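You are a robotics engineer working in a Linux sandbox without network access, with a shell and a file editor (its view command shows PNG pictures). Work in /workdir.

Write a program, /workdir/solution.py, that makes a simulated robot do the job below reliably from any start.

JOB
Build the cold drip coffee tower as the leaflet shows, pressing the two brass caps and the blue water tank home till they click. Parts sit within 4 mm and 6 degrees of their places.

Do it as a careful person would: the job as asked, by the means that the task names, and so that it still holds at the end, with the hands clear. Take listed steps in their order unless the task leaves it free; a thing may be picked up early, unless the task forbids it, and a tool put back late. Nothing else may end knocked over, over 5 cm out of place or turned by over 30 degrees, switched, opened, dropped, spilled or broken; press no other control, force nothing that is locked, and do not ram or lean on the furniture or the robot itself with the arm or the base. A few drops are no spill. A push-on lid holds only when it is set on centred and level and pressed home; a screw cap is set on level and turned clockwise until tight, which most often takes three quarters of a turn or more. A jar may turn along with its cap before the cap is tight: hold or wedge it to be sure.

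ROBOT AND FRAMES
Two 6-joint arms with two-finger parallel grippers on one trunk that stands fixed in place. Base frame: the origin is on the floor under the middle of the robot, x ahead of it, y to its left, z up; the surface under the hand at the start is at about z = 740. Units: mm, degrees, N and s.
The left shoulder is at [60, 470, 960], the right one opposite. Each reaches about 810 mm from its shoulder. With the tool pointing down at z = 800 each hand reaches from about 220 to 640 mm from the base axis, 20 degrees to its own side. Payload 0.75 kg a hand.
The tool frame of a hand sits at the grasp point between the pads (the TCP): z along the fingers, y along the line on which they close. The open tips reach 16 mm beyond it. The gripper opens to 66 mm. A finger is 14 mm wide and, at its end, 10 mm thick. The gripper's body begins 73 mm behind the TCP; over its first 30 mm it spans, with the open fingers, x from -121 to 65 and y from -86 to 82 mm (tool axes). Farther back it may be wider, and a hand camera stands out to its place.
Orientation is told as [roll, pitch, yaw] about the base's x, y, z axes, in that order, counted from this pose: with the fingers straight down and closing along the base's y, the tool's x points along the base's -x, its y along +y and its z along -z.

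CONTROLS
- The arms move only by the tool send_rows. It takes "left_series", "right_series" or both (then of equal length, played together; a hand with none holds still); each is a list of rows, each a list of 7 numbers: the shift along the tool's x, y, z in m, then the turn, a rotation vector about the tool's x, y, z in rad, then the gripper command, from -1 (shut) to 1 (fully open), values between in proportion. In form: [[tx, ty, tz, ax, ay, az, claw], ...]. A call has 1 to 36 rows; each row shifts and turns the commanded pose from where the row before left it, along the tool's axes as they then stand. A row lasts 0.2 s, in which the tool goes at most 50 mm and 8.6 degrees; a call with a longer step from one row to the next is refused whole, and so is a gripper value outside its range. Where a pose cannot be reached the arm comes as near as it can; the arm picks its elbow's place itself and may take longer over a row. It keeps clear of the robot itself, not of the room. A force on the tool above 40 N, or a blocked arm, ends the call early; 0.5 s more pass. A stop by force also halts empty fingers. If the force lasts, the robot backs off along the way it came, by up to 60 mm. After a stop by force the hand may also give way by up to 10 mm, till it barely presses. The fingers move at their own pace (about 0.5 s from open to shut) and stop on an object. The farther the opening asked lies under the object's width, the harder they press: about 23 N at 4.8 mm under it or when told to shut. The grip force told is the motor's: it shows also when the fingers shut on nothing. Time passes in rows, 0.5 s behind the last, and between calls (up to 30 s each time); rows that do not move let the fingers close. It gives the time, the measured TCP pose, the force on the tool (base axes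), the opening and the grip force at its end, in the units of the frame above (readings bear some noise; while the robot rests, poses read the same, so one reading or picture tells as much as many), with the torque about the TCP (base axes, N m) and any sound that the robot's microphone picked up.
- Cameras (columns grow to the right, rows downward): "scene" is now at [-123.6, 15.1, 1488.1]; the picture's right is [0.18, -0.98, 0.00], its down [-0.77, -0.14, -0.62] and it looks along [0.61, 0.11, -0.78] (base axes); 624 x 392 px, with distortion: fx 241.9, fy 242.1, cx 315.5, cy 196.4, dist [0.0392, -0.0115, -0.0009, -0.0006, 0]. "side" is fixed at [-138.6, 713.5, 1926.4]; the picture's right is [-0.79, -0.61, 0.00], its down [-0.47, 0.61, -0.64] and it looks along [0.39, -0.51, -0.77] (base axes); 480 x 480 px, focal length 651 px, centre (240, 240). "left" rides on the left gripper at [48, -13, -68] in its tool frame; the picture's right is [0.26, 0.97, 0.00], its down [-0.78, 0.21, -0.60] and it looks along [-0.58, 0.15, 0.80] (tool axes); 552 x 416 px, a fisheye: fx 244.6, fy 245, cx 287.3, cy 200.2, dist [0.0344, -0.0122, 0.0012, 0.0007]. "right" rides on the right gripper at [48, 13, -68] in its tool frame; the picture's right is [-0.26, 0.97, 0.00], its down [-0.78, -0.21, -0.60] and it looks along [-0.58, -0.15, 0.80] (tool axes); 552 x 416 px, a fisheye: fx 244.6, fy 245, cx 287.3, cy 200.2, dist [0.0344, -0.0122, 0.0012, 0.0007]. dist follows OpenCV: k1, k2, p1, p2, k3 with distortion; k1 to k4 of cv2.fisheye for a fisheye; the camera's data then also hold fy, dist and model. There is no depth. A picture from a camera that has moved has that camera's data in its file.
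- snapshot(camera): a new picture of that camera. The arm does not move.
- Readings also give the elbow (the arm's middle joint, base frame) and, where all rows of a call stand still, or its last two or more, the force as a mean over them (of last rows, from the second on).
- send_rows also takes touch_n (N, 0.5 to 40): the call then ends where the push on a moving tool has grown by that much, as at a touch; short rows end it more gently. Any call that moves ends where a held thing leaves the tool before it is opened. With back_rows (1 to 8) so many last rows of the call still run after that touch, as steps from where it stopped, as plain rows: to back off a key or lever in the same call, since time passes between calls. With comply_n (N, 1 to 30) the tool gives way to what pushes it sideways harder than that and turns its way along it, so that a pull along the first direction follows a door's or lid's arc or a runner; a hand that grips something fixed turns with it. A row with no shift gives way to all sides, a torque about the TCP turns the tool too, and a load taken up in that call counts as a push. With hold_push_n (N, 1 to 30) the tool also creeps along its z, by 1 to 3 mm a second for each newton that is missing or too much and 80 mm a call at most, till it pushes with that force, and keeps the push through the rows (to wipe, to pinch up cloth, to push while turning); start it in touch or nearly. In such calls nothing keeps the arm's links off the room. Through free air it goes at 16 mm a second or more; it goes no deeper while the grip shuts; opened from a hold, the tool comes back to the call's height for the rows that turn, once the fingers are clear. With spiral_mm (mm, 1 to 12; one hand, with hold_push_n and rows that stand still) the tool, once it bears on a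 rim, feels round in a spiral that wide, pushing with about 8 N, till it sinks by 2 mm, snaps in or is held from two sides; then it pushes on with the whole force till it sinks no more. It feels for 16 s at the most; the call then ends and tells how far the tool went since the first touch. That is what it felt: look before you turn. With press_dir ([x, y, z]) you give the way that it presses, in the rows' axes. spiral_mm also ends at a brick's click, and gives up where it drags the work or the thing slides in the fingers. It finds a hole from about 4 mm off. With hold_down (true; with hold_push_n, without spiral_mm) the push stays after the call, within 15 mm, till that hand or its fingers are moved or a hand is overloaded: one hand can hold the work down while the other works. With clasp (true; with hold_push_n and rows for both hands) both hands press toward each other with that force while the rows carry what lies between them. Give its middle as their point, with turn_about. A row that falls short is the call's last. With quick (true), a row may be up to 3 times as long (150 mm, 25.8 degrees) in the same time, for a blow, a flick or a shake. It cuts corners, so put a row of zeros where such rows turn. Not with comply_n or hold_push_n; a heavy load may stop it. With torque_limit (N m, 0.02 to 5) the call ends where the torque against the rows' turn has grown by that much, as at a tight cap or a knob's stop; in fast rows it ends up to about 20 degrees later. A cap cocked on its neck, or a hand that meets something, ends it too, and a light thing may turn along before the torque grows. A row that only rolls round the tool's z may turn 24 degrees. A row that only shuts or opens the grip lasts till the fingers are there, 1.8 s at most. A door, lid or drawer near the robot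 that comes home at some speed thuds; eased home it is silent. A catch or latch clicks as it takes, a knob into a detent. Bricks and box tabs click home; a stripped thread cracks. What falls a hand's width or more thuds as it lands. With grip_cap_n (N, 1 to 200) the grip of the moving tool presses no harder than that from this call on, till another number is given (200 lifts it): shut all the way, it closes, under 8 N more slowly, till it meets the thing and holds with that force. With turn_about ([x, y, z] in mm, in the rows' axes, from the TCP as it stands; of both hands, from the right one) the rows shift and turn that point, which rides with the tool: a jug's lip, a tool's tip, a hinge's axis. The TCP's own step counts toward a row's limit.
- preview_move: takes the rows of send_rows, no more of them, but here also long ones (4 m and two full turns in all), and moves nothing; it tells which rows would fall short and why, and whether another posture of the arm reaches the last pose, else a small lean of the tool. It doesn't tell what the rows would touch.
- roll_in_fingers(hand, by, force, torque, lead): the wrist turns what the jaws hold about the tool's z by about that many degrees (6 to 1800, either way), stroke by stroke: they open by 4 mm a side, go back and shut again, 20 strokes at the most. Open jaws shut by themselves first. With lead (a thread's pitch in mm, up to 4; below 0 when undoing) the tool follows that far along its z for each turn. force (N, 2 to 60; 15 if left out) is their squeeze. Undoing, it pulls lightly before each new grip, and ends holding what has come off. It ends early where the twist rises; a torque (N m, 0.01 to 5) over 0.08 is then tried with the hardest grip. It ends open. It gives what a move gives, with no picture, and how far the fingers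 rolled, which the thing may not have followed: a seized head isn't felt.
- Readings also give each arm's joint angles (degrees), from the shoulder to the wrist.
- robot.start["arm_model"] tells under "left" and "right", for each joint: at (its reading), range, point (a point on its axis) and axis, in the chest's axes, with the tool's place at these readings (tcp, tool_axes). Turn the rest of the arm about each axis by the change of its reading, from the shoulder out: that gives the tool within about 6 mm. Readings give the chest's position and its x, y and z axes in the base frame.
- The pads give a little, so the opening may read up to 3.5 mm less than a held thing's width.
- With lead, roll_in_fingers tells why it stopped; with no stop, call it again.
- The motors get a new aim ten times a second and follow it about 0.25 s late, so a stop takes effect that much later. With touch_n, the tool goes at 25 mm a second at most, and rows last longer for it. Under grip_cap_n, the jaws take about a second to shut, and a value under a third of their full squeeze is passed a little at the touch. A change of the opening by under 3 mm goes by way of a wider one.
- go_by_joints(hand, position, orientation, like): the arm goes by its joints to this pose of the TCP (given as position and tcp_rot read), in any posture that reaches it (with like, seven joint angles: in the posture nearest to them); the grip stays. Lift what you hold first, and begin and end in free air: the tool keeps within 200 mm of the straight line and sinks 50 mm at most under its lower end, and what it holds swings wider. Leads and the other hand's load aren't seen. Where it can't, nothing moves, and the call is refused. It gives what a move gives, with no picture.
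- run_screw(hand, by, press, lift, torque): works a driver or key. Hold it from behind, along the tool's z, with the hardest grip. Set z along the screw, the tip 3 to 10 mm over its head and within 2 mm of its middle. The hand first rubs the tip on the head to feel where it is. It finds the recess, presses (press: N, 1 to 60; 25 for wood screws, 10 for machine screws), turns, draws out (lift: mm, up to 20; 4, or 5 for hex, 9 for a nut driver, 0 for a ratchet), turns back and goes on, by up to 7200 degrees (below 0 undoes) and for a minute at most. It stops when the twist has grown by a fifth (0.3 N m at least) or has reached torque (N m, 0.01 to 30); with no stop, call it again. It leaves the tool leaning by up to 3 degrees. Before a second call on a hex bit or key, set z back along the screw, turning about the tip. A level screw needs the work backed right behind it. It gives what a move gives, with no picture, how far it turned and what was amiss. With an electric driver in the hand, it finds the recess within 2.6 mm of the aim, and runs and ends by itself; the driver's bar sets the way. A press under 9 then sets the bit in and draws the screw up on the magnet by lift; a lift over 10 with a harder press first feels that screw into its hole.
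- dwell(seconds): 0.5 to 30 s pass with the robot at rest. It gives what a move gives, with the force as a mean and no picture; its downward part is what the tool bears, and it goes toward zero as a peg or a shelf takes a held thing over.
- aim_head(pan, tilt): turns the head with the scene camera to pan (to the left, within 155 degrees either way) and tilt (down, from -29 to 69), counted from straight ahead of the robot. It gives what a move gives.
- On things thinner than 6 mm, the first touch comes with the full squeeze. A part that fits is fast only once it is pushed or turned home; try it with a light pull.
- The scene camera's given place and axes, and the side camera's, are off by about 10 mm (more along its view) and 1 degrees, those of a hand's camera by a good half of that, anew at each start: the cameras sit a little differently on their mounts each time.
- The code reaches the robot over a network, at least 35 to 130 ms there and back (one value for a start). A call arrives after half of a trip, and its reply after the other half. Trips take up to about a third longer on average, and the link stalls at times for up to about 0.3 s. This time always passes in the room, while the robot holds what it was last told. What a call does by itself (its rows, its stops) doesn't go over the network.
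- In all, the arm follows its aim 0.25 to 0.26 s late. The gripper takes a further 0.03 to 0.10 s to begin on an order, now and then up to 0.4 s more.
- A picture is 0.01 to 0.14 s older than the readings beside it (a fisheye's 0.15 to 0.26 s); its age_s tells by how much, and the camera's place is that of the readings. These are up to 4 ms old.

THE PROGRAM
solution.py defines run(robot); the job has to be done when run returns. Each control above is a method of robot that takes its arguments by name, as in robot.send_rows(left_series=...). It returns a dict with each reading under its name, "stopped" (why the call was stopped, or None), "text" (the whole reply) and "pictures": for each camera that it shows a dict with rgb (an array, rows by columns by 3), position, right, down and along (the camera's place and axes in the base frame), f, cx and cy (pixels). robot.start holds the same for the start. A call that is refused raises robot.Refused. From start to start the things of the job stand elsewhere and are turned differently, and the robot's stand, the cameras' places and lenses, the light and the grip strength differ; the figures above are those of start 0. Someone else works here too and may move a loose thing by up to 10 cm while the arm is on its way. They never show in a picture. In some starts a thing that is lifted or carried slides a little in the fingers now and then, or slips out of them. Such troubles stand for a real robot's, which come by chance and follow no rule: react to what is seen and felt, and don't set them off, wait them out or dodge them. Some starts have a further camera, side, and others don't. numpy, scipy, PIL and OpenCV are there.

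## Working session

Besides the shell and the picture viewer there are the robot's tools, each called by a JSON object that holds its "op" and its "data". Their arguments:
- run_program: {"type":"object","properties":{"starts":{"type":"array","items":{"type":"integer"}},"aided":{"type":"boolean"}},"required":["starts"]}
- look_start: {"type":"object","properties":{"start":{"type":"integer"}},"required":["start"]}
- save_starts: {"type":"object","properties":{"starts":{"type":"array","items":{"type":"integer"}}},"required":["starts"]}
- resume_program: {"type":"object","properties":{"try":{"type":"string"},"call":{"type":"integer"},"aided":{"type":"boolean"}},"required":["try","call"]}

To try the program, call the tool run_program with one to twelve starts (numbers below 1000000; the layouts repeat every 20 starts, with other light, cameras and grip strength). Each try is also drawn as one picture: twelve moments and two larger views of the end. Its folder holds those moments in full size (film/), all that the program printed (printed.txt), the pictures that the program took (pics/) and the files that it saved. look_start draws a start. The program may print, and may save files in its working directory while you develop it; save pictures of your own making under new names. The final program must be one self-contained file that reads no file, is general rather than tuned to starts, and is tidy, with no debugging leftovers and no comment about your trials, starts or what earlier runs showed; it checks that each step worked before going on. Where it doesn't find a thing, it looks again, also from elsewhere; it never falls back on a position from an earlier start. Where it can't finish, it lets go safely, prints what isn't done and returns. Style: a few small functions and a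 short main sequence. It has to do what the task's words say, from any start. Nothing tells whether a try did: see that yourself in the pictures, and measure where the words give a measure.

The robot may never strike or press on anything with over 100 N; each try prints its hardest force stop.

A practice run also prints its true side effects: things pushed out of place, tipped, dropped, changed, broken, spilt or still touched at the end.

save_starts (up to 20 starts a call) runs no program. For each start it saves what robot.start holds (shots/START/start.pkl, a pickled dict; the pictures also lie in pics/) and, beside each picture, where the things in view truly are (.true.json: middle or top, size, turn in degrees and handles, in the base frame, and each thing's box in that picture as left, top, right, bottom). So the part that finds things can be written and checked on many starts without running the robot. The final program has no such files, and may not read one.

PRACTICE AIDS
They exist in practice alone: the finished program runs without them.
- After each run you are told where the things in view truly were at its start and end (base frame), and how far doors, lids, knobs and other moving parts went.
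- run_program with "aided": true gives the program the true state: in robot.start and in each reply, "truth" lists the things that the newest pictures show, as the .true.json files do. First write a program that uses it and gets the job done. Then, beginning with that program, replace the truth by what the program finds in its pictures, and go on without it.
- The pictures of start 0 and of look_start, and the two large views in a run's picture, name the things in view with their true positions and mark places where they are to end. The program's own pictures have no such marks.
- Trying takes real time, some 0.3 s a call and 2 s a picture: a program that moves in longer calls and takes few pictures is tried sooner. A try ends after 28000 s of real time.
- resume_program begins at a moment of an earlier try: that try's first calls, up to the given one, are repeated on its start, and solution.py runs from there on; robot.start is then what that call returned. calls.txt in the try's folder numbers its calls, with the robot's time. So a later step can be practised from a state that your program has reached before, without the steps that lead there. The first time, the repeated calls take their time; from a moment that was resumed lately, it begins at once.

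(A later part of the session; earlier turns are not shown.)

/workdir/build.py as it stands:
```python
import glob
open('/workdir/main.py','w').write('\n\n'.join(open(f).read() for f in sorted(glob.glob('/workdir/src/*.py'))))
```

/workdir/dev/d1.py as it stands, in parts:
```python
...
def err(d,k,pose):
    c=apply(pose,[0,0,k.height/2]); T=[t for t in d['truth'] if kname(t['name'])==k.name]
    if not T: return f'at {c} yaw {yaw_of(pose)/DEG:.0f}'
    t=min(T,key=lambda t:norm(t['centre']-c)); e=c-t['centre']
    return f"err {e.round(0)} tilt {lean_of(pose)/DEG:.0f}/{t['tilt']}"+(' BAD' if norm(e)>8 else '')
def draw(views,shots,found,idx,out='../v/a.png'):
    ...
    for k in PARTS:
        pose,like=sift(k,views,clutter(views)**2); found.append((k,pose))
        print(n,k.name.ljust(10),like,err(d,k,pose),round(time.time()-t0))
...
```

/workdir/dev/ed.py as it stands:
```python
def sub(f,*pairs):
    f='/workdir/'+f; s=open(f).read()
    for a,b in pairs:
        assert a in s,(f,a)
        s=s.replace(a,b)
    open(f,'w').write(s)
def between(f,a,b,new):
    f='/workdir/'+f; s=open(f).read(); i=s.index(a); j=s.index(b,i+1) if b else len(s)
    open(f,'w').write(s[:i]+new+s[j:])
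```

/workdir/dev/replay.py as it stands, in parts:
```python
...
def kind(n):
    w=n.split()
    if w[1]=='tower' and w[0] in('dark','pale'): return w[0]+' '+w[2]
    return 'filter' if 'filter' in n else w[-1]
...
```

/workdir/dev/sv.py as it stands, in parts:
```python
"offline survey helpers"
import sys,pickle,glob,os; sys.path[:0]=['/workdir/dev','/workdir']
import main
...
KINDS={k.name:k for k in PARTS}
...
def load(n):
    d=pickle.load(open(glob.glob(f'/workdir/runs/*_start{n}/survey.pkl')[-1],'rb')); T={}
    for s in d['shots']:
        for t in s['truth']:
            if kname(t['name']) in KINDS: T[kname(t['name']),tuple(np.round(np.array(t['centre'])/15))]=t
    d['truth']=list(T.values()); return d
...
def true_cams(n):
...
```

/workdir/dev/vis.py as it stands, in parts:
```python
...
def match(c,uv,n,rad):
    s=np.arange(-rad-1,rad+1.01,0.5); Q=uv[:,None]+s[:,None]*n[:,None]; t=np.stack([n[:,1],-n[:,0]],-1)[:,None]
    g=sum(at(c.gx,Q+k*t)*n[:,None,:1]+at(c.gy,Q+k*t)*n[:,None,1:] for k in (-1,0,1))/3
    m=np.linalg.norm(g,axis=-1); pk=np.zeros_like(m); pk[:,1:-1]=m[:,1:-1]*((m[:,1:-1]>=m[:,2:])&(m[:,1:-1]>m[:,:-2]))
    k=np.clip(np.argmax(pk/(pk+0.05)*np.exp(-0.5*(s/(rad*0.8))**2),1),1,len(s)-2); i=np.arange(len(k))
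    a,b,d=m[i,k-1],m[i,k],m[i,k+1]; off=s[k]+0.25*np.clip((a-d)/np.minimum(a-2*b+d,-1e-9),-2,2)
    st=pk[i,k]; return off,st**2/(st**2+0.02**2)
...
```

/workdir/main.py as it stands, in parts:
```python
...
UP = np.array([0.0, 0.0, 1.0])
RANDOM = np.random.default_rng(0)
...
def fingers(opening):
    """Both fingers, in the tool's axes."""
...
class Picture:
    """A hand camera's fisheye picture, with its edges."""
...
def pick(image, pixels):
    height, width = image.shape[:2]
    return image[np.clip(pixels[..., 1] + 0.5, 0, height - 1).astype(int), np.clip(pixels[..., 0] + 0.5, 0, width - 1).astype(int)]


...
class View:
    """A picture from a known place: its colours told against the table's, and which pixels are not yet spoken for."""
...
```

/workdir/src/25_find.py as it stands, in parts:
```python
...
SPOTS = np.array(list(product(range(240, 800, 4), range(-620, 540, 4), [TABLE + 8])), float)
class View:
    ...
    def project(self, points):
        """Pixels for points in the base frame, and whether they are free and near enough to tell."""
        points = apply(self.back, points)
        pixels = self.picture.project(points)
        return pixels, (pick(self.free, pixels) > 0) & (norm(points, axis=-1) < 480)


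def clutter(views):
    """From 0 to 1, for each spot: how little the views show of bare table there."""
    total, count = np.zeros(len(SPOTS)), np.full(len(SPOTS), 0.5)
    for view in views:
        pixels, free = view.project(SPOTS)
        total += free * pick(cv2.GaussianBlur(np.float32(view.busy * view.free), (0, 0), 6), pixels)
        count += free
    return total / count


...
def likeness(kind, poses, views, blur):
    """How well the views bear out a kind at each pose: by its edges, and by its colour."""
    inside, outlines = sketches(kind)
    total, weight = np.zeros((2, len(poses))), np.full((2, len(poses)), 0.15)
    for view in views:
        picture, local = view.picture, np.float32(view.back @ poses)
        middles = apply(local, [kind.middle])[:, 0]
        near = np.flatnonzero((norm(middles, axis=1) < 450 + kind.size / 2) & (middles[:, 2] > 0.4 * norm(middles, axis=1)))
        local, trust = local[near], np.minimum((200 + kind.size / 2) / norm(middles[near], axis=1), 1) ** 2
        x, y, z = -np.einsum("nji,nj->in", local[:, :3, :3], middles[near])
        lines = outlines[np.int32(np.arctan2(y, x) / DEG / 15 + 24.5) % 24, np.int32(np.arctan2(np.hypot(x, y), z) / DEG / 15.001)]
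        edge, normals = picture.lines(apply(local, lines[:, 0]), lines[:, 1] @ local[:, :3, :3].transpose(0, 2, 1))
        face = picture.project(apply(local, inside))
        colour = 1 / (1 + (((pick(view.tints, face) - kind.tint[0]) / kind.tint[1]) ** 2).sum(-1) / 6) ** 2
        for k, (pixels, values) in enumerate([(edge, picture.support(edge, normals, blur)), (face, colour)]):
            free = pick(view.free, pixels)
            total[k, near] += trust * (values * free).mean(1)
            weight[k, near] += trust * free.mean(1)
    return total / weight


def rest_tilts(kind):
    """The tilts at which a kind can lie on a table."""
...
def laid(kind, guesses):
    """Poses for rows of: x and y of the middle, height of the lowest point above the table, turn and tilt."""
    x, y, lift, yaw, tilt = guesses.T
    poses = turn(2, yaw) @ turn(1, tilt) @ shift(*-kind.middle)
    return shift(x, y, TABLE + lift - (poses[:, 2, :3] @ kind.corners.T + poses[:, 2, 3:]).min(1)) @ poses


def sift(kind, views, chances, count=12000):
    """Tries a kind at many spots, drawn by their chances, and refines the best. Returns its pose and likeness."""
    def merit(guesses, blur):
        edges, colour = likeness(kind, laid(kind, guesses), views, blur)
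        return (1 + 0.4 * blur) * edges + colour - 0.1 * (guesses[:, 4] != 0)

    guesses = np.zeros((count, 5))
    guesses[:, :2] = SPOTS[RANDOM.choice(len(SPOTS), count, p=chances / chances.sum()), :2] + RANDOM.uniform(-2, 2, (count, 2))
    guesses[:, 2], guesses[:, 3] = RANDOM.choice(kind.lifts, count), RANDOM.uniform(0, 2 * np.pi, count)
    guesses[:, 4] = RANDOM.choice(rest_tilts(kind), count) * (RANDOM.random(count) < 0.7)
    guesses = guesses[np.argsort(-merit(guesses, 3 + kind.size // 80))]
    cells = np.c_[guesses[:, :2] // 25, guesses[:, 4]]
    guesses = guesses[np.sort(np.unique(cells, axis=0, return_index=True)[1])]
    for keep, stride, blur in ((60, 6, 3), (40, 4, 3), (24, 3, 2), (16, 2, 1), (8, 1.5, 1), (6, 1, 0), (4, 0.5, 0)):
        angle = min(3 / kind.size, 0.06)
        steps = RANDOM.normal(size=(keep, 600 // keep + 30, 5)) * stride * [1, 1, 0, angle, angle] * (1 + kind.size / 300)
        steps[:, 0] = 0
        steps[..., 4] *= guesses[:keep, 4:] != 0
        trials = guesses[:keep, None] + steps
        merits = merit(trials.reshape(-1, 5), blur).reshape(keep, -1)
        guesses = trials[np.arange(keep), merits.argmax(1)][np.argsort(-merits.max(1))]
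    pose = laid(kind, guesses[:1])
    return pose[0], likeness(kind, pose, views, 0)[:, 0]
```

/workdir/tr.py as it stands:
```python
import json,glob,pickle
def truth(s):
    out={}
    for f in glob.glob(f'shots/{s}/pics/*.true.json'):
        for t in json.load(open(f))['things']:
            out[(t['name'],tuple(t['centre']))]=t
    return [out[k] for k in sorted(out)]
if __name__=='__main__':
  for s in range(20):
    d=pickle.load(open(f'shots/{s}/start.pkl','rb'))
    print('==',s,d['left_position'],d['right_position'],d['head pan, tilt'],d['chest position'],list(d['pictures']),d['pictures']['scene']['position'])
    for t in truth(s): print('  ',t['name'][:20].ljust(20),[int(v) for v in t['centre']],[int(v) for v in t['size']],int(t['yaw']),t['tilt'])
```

View /workdir/v/a.png

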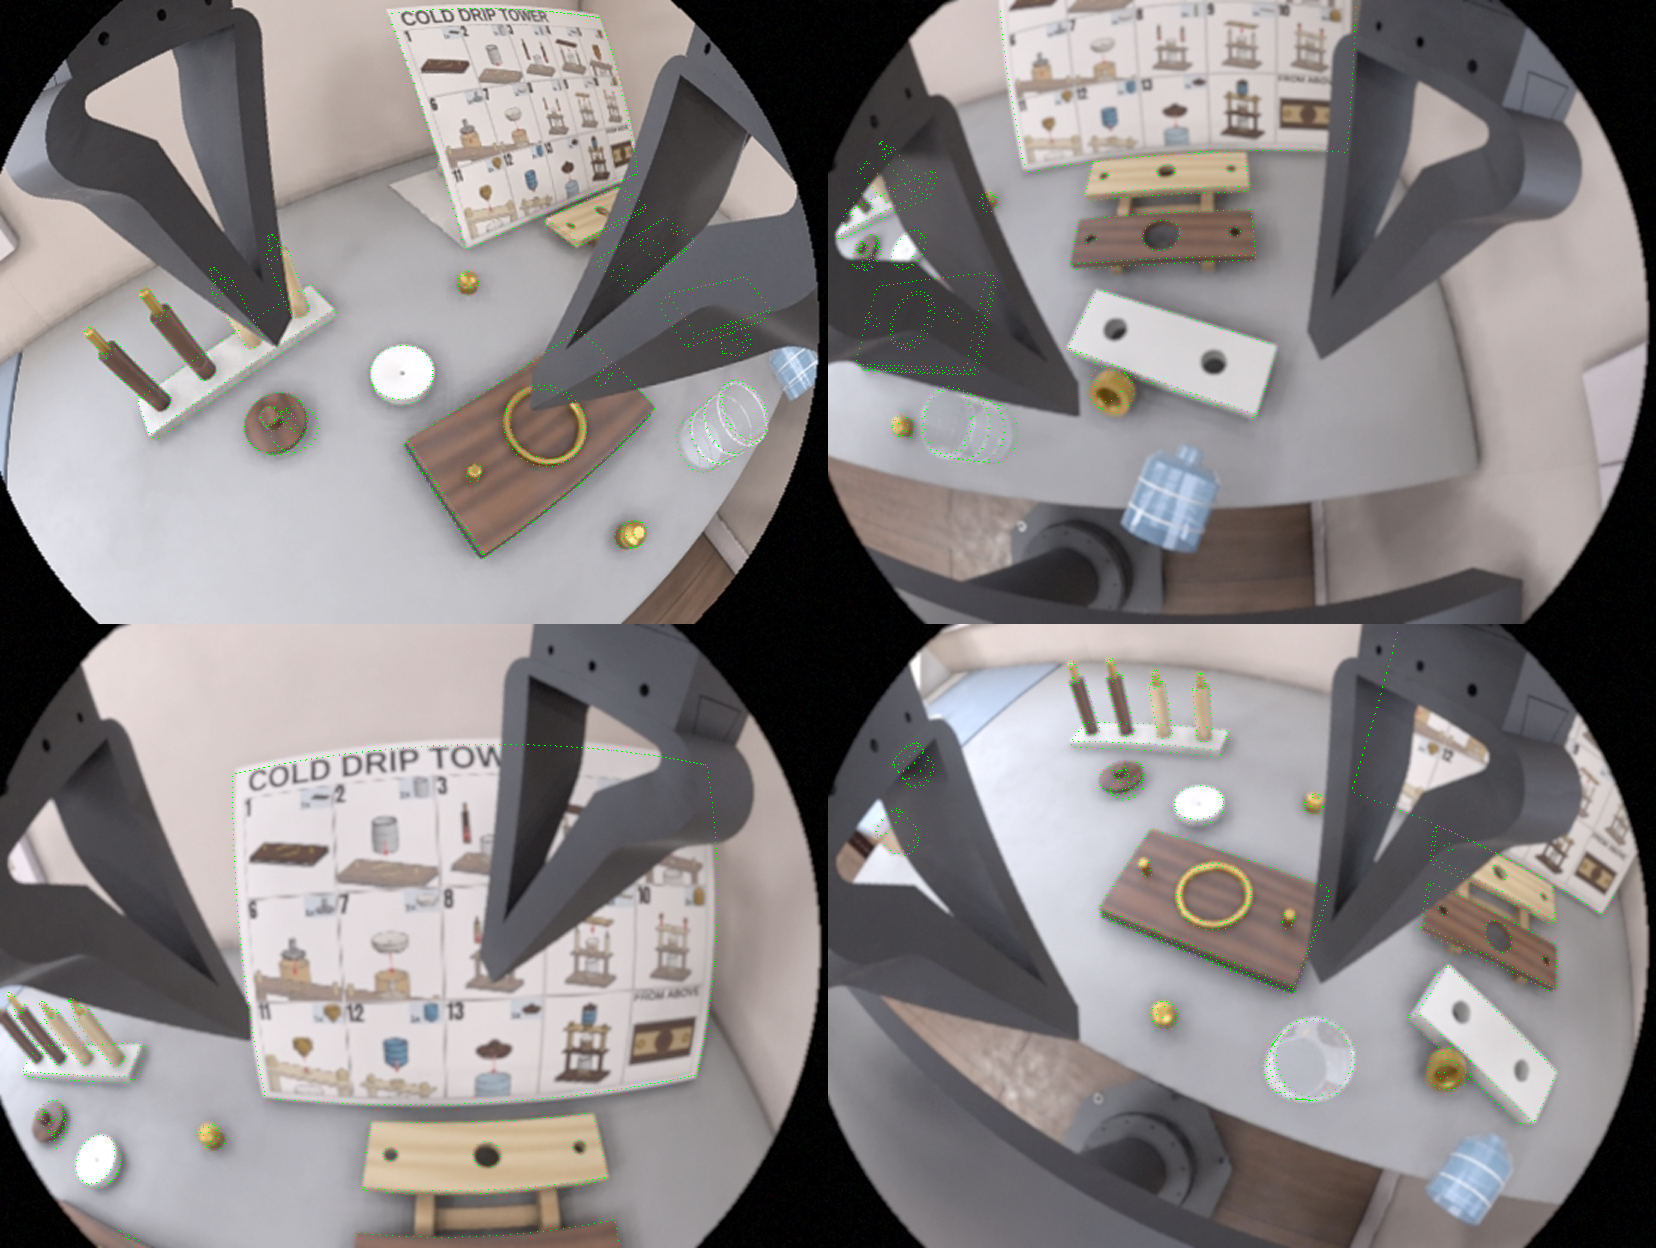

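```bash
cd /workdir && python3 - <<'E'
import sys; sys.path[:0]=['/workdir/dev']
from ed import *
between('src/25_find.py','def clutter','@cache','''def hue(view, kind, pixels):
    """From 0 to 1: whether the pixels have the kind's colour."""
    return 1 / (1 + (((pick(view.tints, pixels) - kind.tint[0]) / kind.tint[1]) ** 2).sum(-1) / 6) ** 2


def chances(kind, views):
    """For each spot, how much the views show of the kind's colour there, and how little of bare table."""
    total, count = np.zeros((2, len(SPOTS))), np.full(len(SPOTS), 0.5)
    for view in views:
        pixels, free = view.project(SPOTS + UP * max(kind.lifts))
        total += free * np.array([hue(view, kind, pixels), pick(cv2.blur(np.float32(view.busy * view.free), (17, 17)), pixels)])
        count += free
    colour, clutter = total / count
    return cv2.blur(colour.reshape(len(set(SPOTS[:, 0])), -1), (5, 5)).ravel() * clutter ** 2 + 1e-12


''')
sub('src/25_find.py',('''        colour = 1 / (1 + (((pick(view.tints, face) - kind.tint[0]) / kind.tint[1]) ** 2).sum(-1) / 6) ** 2
''',''),('(face, colour)','(face, hue(view, kind, face))'),('np.full((2, len(poses)), 0.15)','np.full((2, len(poses)), 0.3)'))
between('src/25_find.py','def sift',None,'''def sift(kind, views, odds, count=8000):
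    """Tries a kind at many spots, drawn by their odds, and refines the best. Returns its pose and likeness."""
    def merit(guesses, blur):
        edges, colour = likeness(kind, laid(kind, guesses), views, blur)
        return (1 + 0.4 * blur) * edges + colour - 0.05 * (guesses[:, 4] != 0)

    def best_around(places, scatter):
        tilts = RANDOM.choice(rest_tilts(kind), count) * (RANDOM.random(count) < 0.8)
        guesses = np.c_[places[:, :2] + RANDOM.normal(0, scatter, (count, 2)), RANDOM.choice(kind.lifts, count),
                        RANDOM.uniform(0, 2 * np.pi, count), tilts]
        guesses = guesses[np.argsort(-merit(guesses, 3 + kind.size // 80))]
        return guesses[np.sort(np.unique(np.c_[guesses[:, :2] // 25, guesses[:, 4]], axis=0, return_index=True)[1])[:40]]

    guesses = best_around(SPOTS[RANDOM.choice(len(SPOTS), count, p=odds / odds.sum())], 2)
    guesses = np.vstack([best_around(guesses[RANDOM.geometric(0.1, count) % len(guesses) - 1], 6), guesses[:10]])
    for keep, stride, blur in ((50, 5, 3), (30, 4, 3), (20, 3, 2), (12, 2, 1), (8, 1.5, 1), (6, 1, 0), (4, 0.5, 0)):
        guesses, angle = guesses[:keep], min(3 / kind.size, 0.06)
        steps = RANDOM.normal(size=(len(guesses), 600 // keep + 25, 5)) * stride * [1, 1, 0, angle, angle] * (1 + kind.size / 300)
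        steps[:, 0] = 0
        steps[..., 4] *= guesses[:, 4:] != 0
        trials = guesses[:, None] + steps
        merits = merit(trials.reshape(-1, 5), blur).reshape(len(guesses), -1)
        guesses = trials[np.arange(len(guesses)), merits.argmax(1)][np.argsort(-merits.max(1))]
    pose = laid(kind, guesses[:1])
    return pose[0], likeness(kind, pose, views, 0)[:, 0]
''')
sub('dev/d1.py',('clutter(views)**2','chances(k,views)'))
E
python3 build.py; cd dev; export OMP_NUM_THREADS=1 OPENBLAS_NUM_THREADS=1; (python3 d1.py 104 106 109 100 > ../v/d1a.txt &  python3 d1.py 110 114 117 118 > ../v/d1b.txt; wait); cat ../v/d1a.txt ../v/d1b.txt | python3 -c "
import sys,re,collections
D=collections.defaultdict(list)
for l in sys.stdin:
    m=re.match(r'(\d+) (.{10}) \[(\S+)\s+(\S+)\s*\](.*)',l); D[m[2]].append(f'{float(m[3]):.2f}/{float(m[4]):.2f}')
    t=re.search(r'tilt (\d+)/(\d+)',l)
    if 'BAD' in l or (t and (int(t[1])>0 or int(t[2])>0)) or 'beaker' in l: print(l.strip())
for k,v in D.items(): print(k,*v)
"
```

```text
104 cap        [0.67 0.54] err [-0.  1.  0.] tilt 176/0 105
104 tank       [0.24 0.57] err [ 212. 1009.    9.] tilt 24/90 BAD 118
104 beaker     [0.39 0.67] err [ 0. -1.  0.] tilt 0/0 132
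106 tank       [0.23 0.62] err [186. 914.   9.] tilt 22/90 BAD 108
106 beaker     [0.42 0.8 ] err [ 1. -1.  0.] tilt 0/0 120
109 beaker     [0.45 0.72] err [-0. -0.  0.] tilt 0/0 119
100 nozzle     [0.62 0.48] err [ 2.  0. -0.] tilt 51/50 118
100 tank       [0.23 0.63] err [221. 908.   9.] tilt 23/90 BAD 144
100 beaker     [0.44 0.73] err [0. 0. 0.] tilt 0/0 162
110 beaker     [0.37 0.75] err [-1. -1.  0.] tilt 0/0 142
114 beaker     [0.42 0.78] err [ 0. -0.  0.] tilt 0/0 109
117 beaker     [0.49 0.8 ] err [0. 0. 0.] tilt 0/0 117
118 cap        [0.46 0.35] err [-1.  0.  1.] tilt 173/0 108
118 tank       [0.53 0.58] err [-2.  1.  1.] tilt 38/39 121
118 beaker     [0.33 0.76] err [-2.  0.  0.] tilt 0/0 133
base       0.84/0.52 0.84/0.45 0.80/0.53 0.83/0.45 0.86/0.48 0.85/0.51 0.85/0.53 0.86/0.53
leaflet    0.65/0.80 0.60/0.83 0.64/0.86 0.67/0.79 0.66/0.79 0.65/0.82 0.66/0.79 0.64/0.79
dark shelf 0.76/0.53 0.80/0.49 0.75/0.64 0.77/0.51 0.78/0.53 0.76/0.57 0.78/0.51 0.78/0.53
pale shelf 0.78/0.60 0.80/0.64 0.82/0.71 0.78/0.67 0.78/0.58 0.83/0.62 0.79/0.65 0.82/0.68
stand      0.85/0.70 0.76/0.61 0.81/0.69 0.81/0.68 0.83/0.66 0.76/0.75 0.86/0.69 0.81/0.73
dark post  0.76/0.52 0.74/0.45 0.76/0.42 0.82/0.40 0.79/0.42 0.73/0.34 0.73/0.53 0.74/0.44 0.78/0.46 0.75/0.36 0.77/0.46 0.71/0.41 0.72/0.50 0.76/0.44 0.72/0.53 0.75/0.49
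pale post  0.69/0.65 0.67/0.66 0.70/0.67 0.72/0.65 0.73/0.62 0.62/0.68 0.67/0.65 0.65/0.63 0.72/0.67 0.68/0.71 0.68/0.70 0.71/0.66 0.63/0.65 0.59/0.66 0.64/0.65 0.67/0.62
rack       0.79/0.49 0.81/0.55 0.82/0.50 0.78/0.49 0.83/0.54 0.81/0.56 0.73/0.33 0.80/0.41
dish       0.85/0.72 0.79/0.69 0.84/0.54 0.86/0.67 0.88/0.73 0.82/0.64 0.71/0.72 0.78/0.61
lid        0.70/0.61 0.71/0.57 0.73/0.59 0.76/0.62 0.64/0.52 0.69/0.58 0.66/0.58 0.76/0.59
nozzle     0.71/0.55 0.79/0.49 0.78/0.54 0.62/0.48 0.80/0.46 0.80/0.52 0.85/0.51 0.70/0.43
cap        0.75/0.60 0.67/0.54 0.72/0.59 0.71/0.57 0.69/0.58 0.69/0.57 0.74/0.65 0.71/0.59 0.76/0.65 0.64/0.55 0.65/0.58 0.68/0.55 0.72/0.65 0.62/0.52 0.50/0.43 0.46/0.35
funnel     0.65/0.56 0.69/0.60 0.75/0.47 0.62/0.54 0.72/0.63 0.59/0.60 0.64/0.64 0.68/0.53
tank       0.24/0.57 0.23/0.62 0.56/0.65 0.23/0.63 0.60/0.52 0.60/0.53 0.63/0.56 0.53/0.58
filter     0.64/0.74 0.62/0.61 0.71/0.77 0.51/0.61 0.63/0.74 0.60/0.69 0.61/0.71 0.55/0.54
beaker     0.39/0.67 0.42/0.80 0.45/0.72 0.44/0.73 0.37/0.75 0.42/0.78 0.49/0.80 0.33/0.76
```

```bash
cd /workdir/dev; export OMP_NUM_THREADS=1 OPENBLAS_NUM_THREADS=1; cat > d2.py <<'E'
from d1 import *
for k in KINDS.values(): print(k.name,np.degrees(rest_tilts(k)).round())
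for n in (104,100):
    d=load(n); C=true_cams(n)
    views=[View(Picture(s['data']),C[i]['cam'],[(fingers(s['opening']),C[i]['hand'])]) for i,s in enumerate(d['shots'])]
    t=[t for t in d['truth'] if 'tank' in t['name'] and 'lid' not in t['name']][0]; print(t)
    ch=chances(TANK,views); near=norm(SPOTS[:,:2]-t['centre'][:2],axis=1)<40; print('share',ch[near].sum()/ch.sum())
    pose,like=sift(TANK,views,ch*near+1e-15); print(like,err(d,TANK,pose))
draw(views,d['shots'],[(TANK,pose)],[8,14])
im=np.hstack([(ch/ch.max()).reshape(140,-1)[::-1,::-1]]); cv2.imwrite('../v/b.png',cv2.resize(np.uint8(255*im**.5),None,fx=3,fy=3))
E
python3 d2.py
```

```text
base [0.]
leaflet [0.]
dark shelf [0.]
pale shelf [0.]
stand [0.]
dark post [  0.  90. 103.]
pale post [  0.  90. 111.]
rack [0.]
dish [  0.  46.  90. 180.]
lid [  0.  51. 149. 180.]
nozzle [ 48.  50.  90. 180.]
cap [  0.  90. 180.]
funnel [  0.  62.  90. 180.]
tank [  0.  37.  59.  90. 180.]
filter [  0. 123. 180.]
beaker [  0.  90. 180.]
{'name': 'blue water tank', 'centre': [284.0, -468.0, 768.0], 'size': [58.0, 58.0, 72.0], 'yaw': 107.0, 'tilt': 90, 'foot_top_z': [728.0, 809.0]}
share 0.08552324824270581
[0.42 0.36] err [-14.  -4.   9.] tilt 23/90 BAD
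{'name': 'blue water tank', 'centre': [272.0, -365.0, 768.0], 'size': [58.0, 58.0, 72.0], 'yaw': -112.0, 'tilt': 90, 'foot_top_z': [734.0, 803.0]}
share 0.09234480203022466
[0.44 0.32] err [ 0. -0.  2.] tilt 91/90
```

```bash
cd /workdir && grep -h -i "heard\|STOPPED" runs/018_start*/printed.txt | sort | uniq -c | sort -rn | head -20; cat dev/p1.py | head -50; cat dev/pl.sh
```

```text
      1   TEXT 600 stopped in row 3 (right hand): the force on the tool passed its limit at 40 N (the readings are from after the stop); the commanded pose is now the measured one
      1   TEXT 585 heard: snap
      1   TEXT 509 stopped in row 3 (right hand): the force on the tool passed its limit at 41 N (the readings are from after the stop); the commanded pose is now the measured one
      1   TEXT 494 heard: snap
      1   TEXT 472 heard: snap
      1   TEXT 468 stopped in row 4 (right hand): the force on the tool passed its limit at 42 N (the readings are from after the stop); the commanded pose is now the measured one
      1   TEXT 468 heard: pop
      1   TEXT 464 heard: pop
      1   TEXT 463 stopped in row 4 (right hand): the force on the tool passed its limit at 42 N (the readings are from after the stop); the commanded pose is now the measured one
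      1   TEXT 457 heard: snap
      1   TEXT 450 heard: snap
      1   TEXT 449 stopped in row 3 (right hand): the force on the tool passed its limit at 40 N (the readings are from after the stop); the commanded pose is now the measured one
      1   TEXT 431 heard: snap
      1   STOPPED 600 send_rows stopped in row 3 (right hand): the force on the tool passed its limit at 40 N (the readings are from after the stop); the commanded pose is now the me
      1   STOPPED 509 send_rows stopped in row 3 (right hand): the force on the tool passed its limit at 41 N (the readings are from after the stop); the commanded pose is now the me
      1   STOPPED 468 send_rows stopped in row 4 (right hand): the force on the tool passed its limit at 42 N (the readings are from after the stop); the commanded pose is now the me
      1   STOPPED 463 send_rows stopped in row 4 (right hand): the force on the tool passed its limit at 42 N (the readings are from after the stop); the commanded pose is now the me
      1   STOPPED 449 send_rows stopped in row 3 (right hand): the force on the tool passed its limit at 40 N (the readings are from after the stop); the commanded pose is now the me
from off import *
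from tr import truth
from aid import KINDS,kname,top
import time
STEPS=[(BEAKER,0,20),(DARK_POST,72,20),(DARK_POST,-72,20),(DARK_SHELF,0,112),(FUNNEL,0,103),(FILTER,0,136),(DISH,0,156),(PALE_POST,72,121),(PALE_POST,-72,121),(PALE_SHELF,0,201),(CAP,72,210),(CAP,-72,210),(NOZZLE,0,191),(TANK,0,215),(LID,0,280)]
def layout(s):
    out=[]
    for t in truth(s):
        k=KINDS[kname(t['name'])]; P=shift(*t['centre'])@turn(2,t['yaw']*DEG)@turn(1,t['tilt']*DEG)@shift(0,0,-top(k)/2)
        out.append([k,P])
    return out
if __name__=='__main__':
  for s in map(int,sys.argv[1:]):
    b=Belief(); st=pickle.load(open(f'shots/{s}/start.pkl','rb')); arms=[Arm(Fake(st),h,b) for h in('left','right')]
    L=layout(s); base=[P for k,P in L if k is BASE][0]; done=[]; line=''; t0=time.time(); L0=[list(e) for e in L]
    for k,x,z in STEPS:
        c=[e for e in L if e[0] is k and not any(e is d for d in done)]
        if not c: line+=f' {k.name}:unseen'; continue
        goal=base@shift(x,0,z); obs=lambda e:[(o[0].shape,o[1]) for o in L if o is not e and not (k is FILTER and o[0] is FUNNEL)]
        r,e=min(((plan_carry(arms,k,e[1],goal,obs(e)),e) for e in c),key=lambda p:p[0].cost); n=f' {k.name[0]}{k.name[-3:]}:'
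        if r.cost>12:
            rr=plan_relay(arms,k,e[1],goal,obs(e)); line+=n+f'{r.cost:.0f}>R{rr.cost:.0f}'
            if not rr.arm and not r.arm: line+='!!(take %s now, %s early, put %s)'%tuple('/'.join('%.0f'%carry_costs(a,k,P,o)[0].min() for a in arms) for P,o in((e[1],obs(e)),(e[1],[(o[0].shape,o[1]) for o in L0 if o[1] is not e[1]]),(goal,obs(e))))+str(e[1][:2,3])
        e[1]=goal; done.append(e)
    print(s,line,round(time.time()-t0),flush=True)
#!/bin/bash
# pl.sh RUN FROM_PATTERN [n lines]
grep -v "stops so far" runs/$1/printed.txt | sed -e 's/\[ */[/g; s/  */ /g; s/ \]/]/g; s/est-true/e/; s/jump/j/' | grep -m${4:-1} -A${3:-40} -- "$2" | cut -c1-175
```

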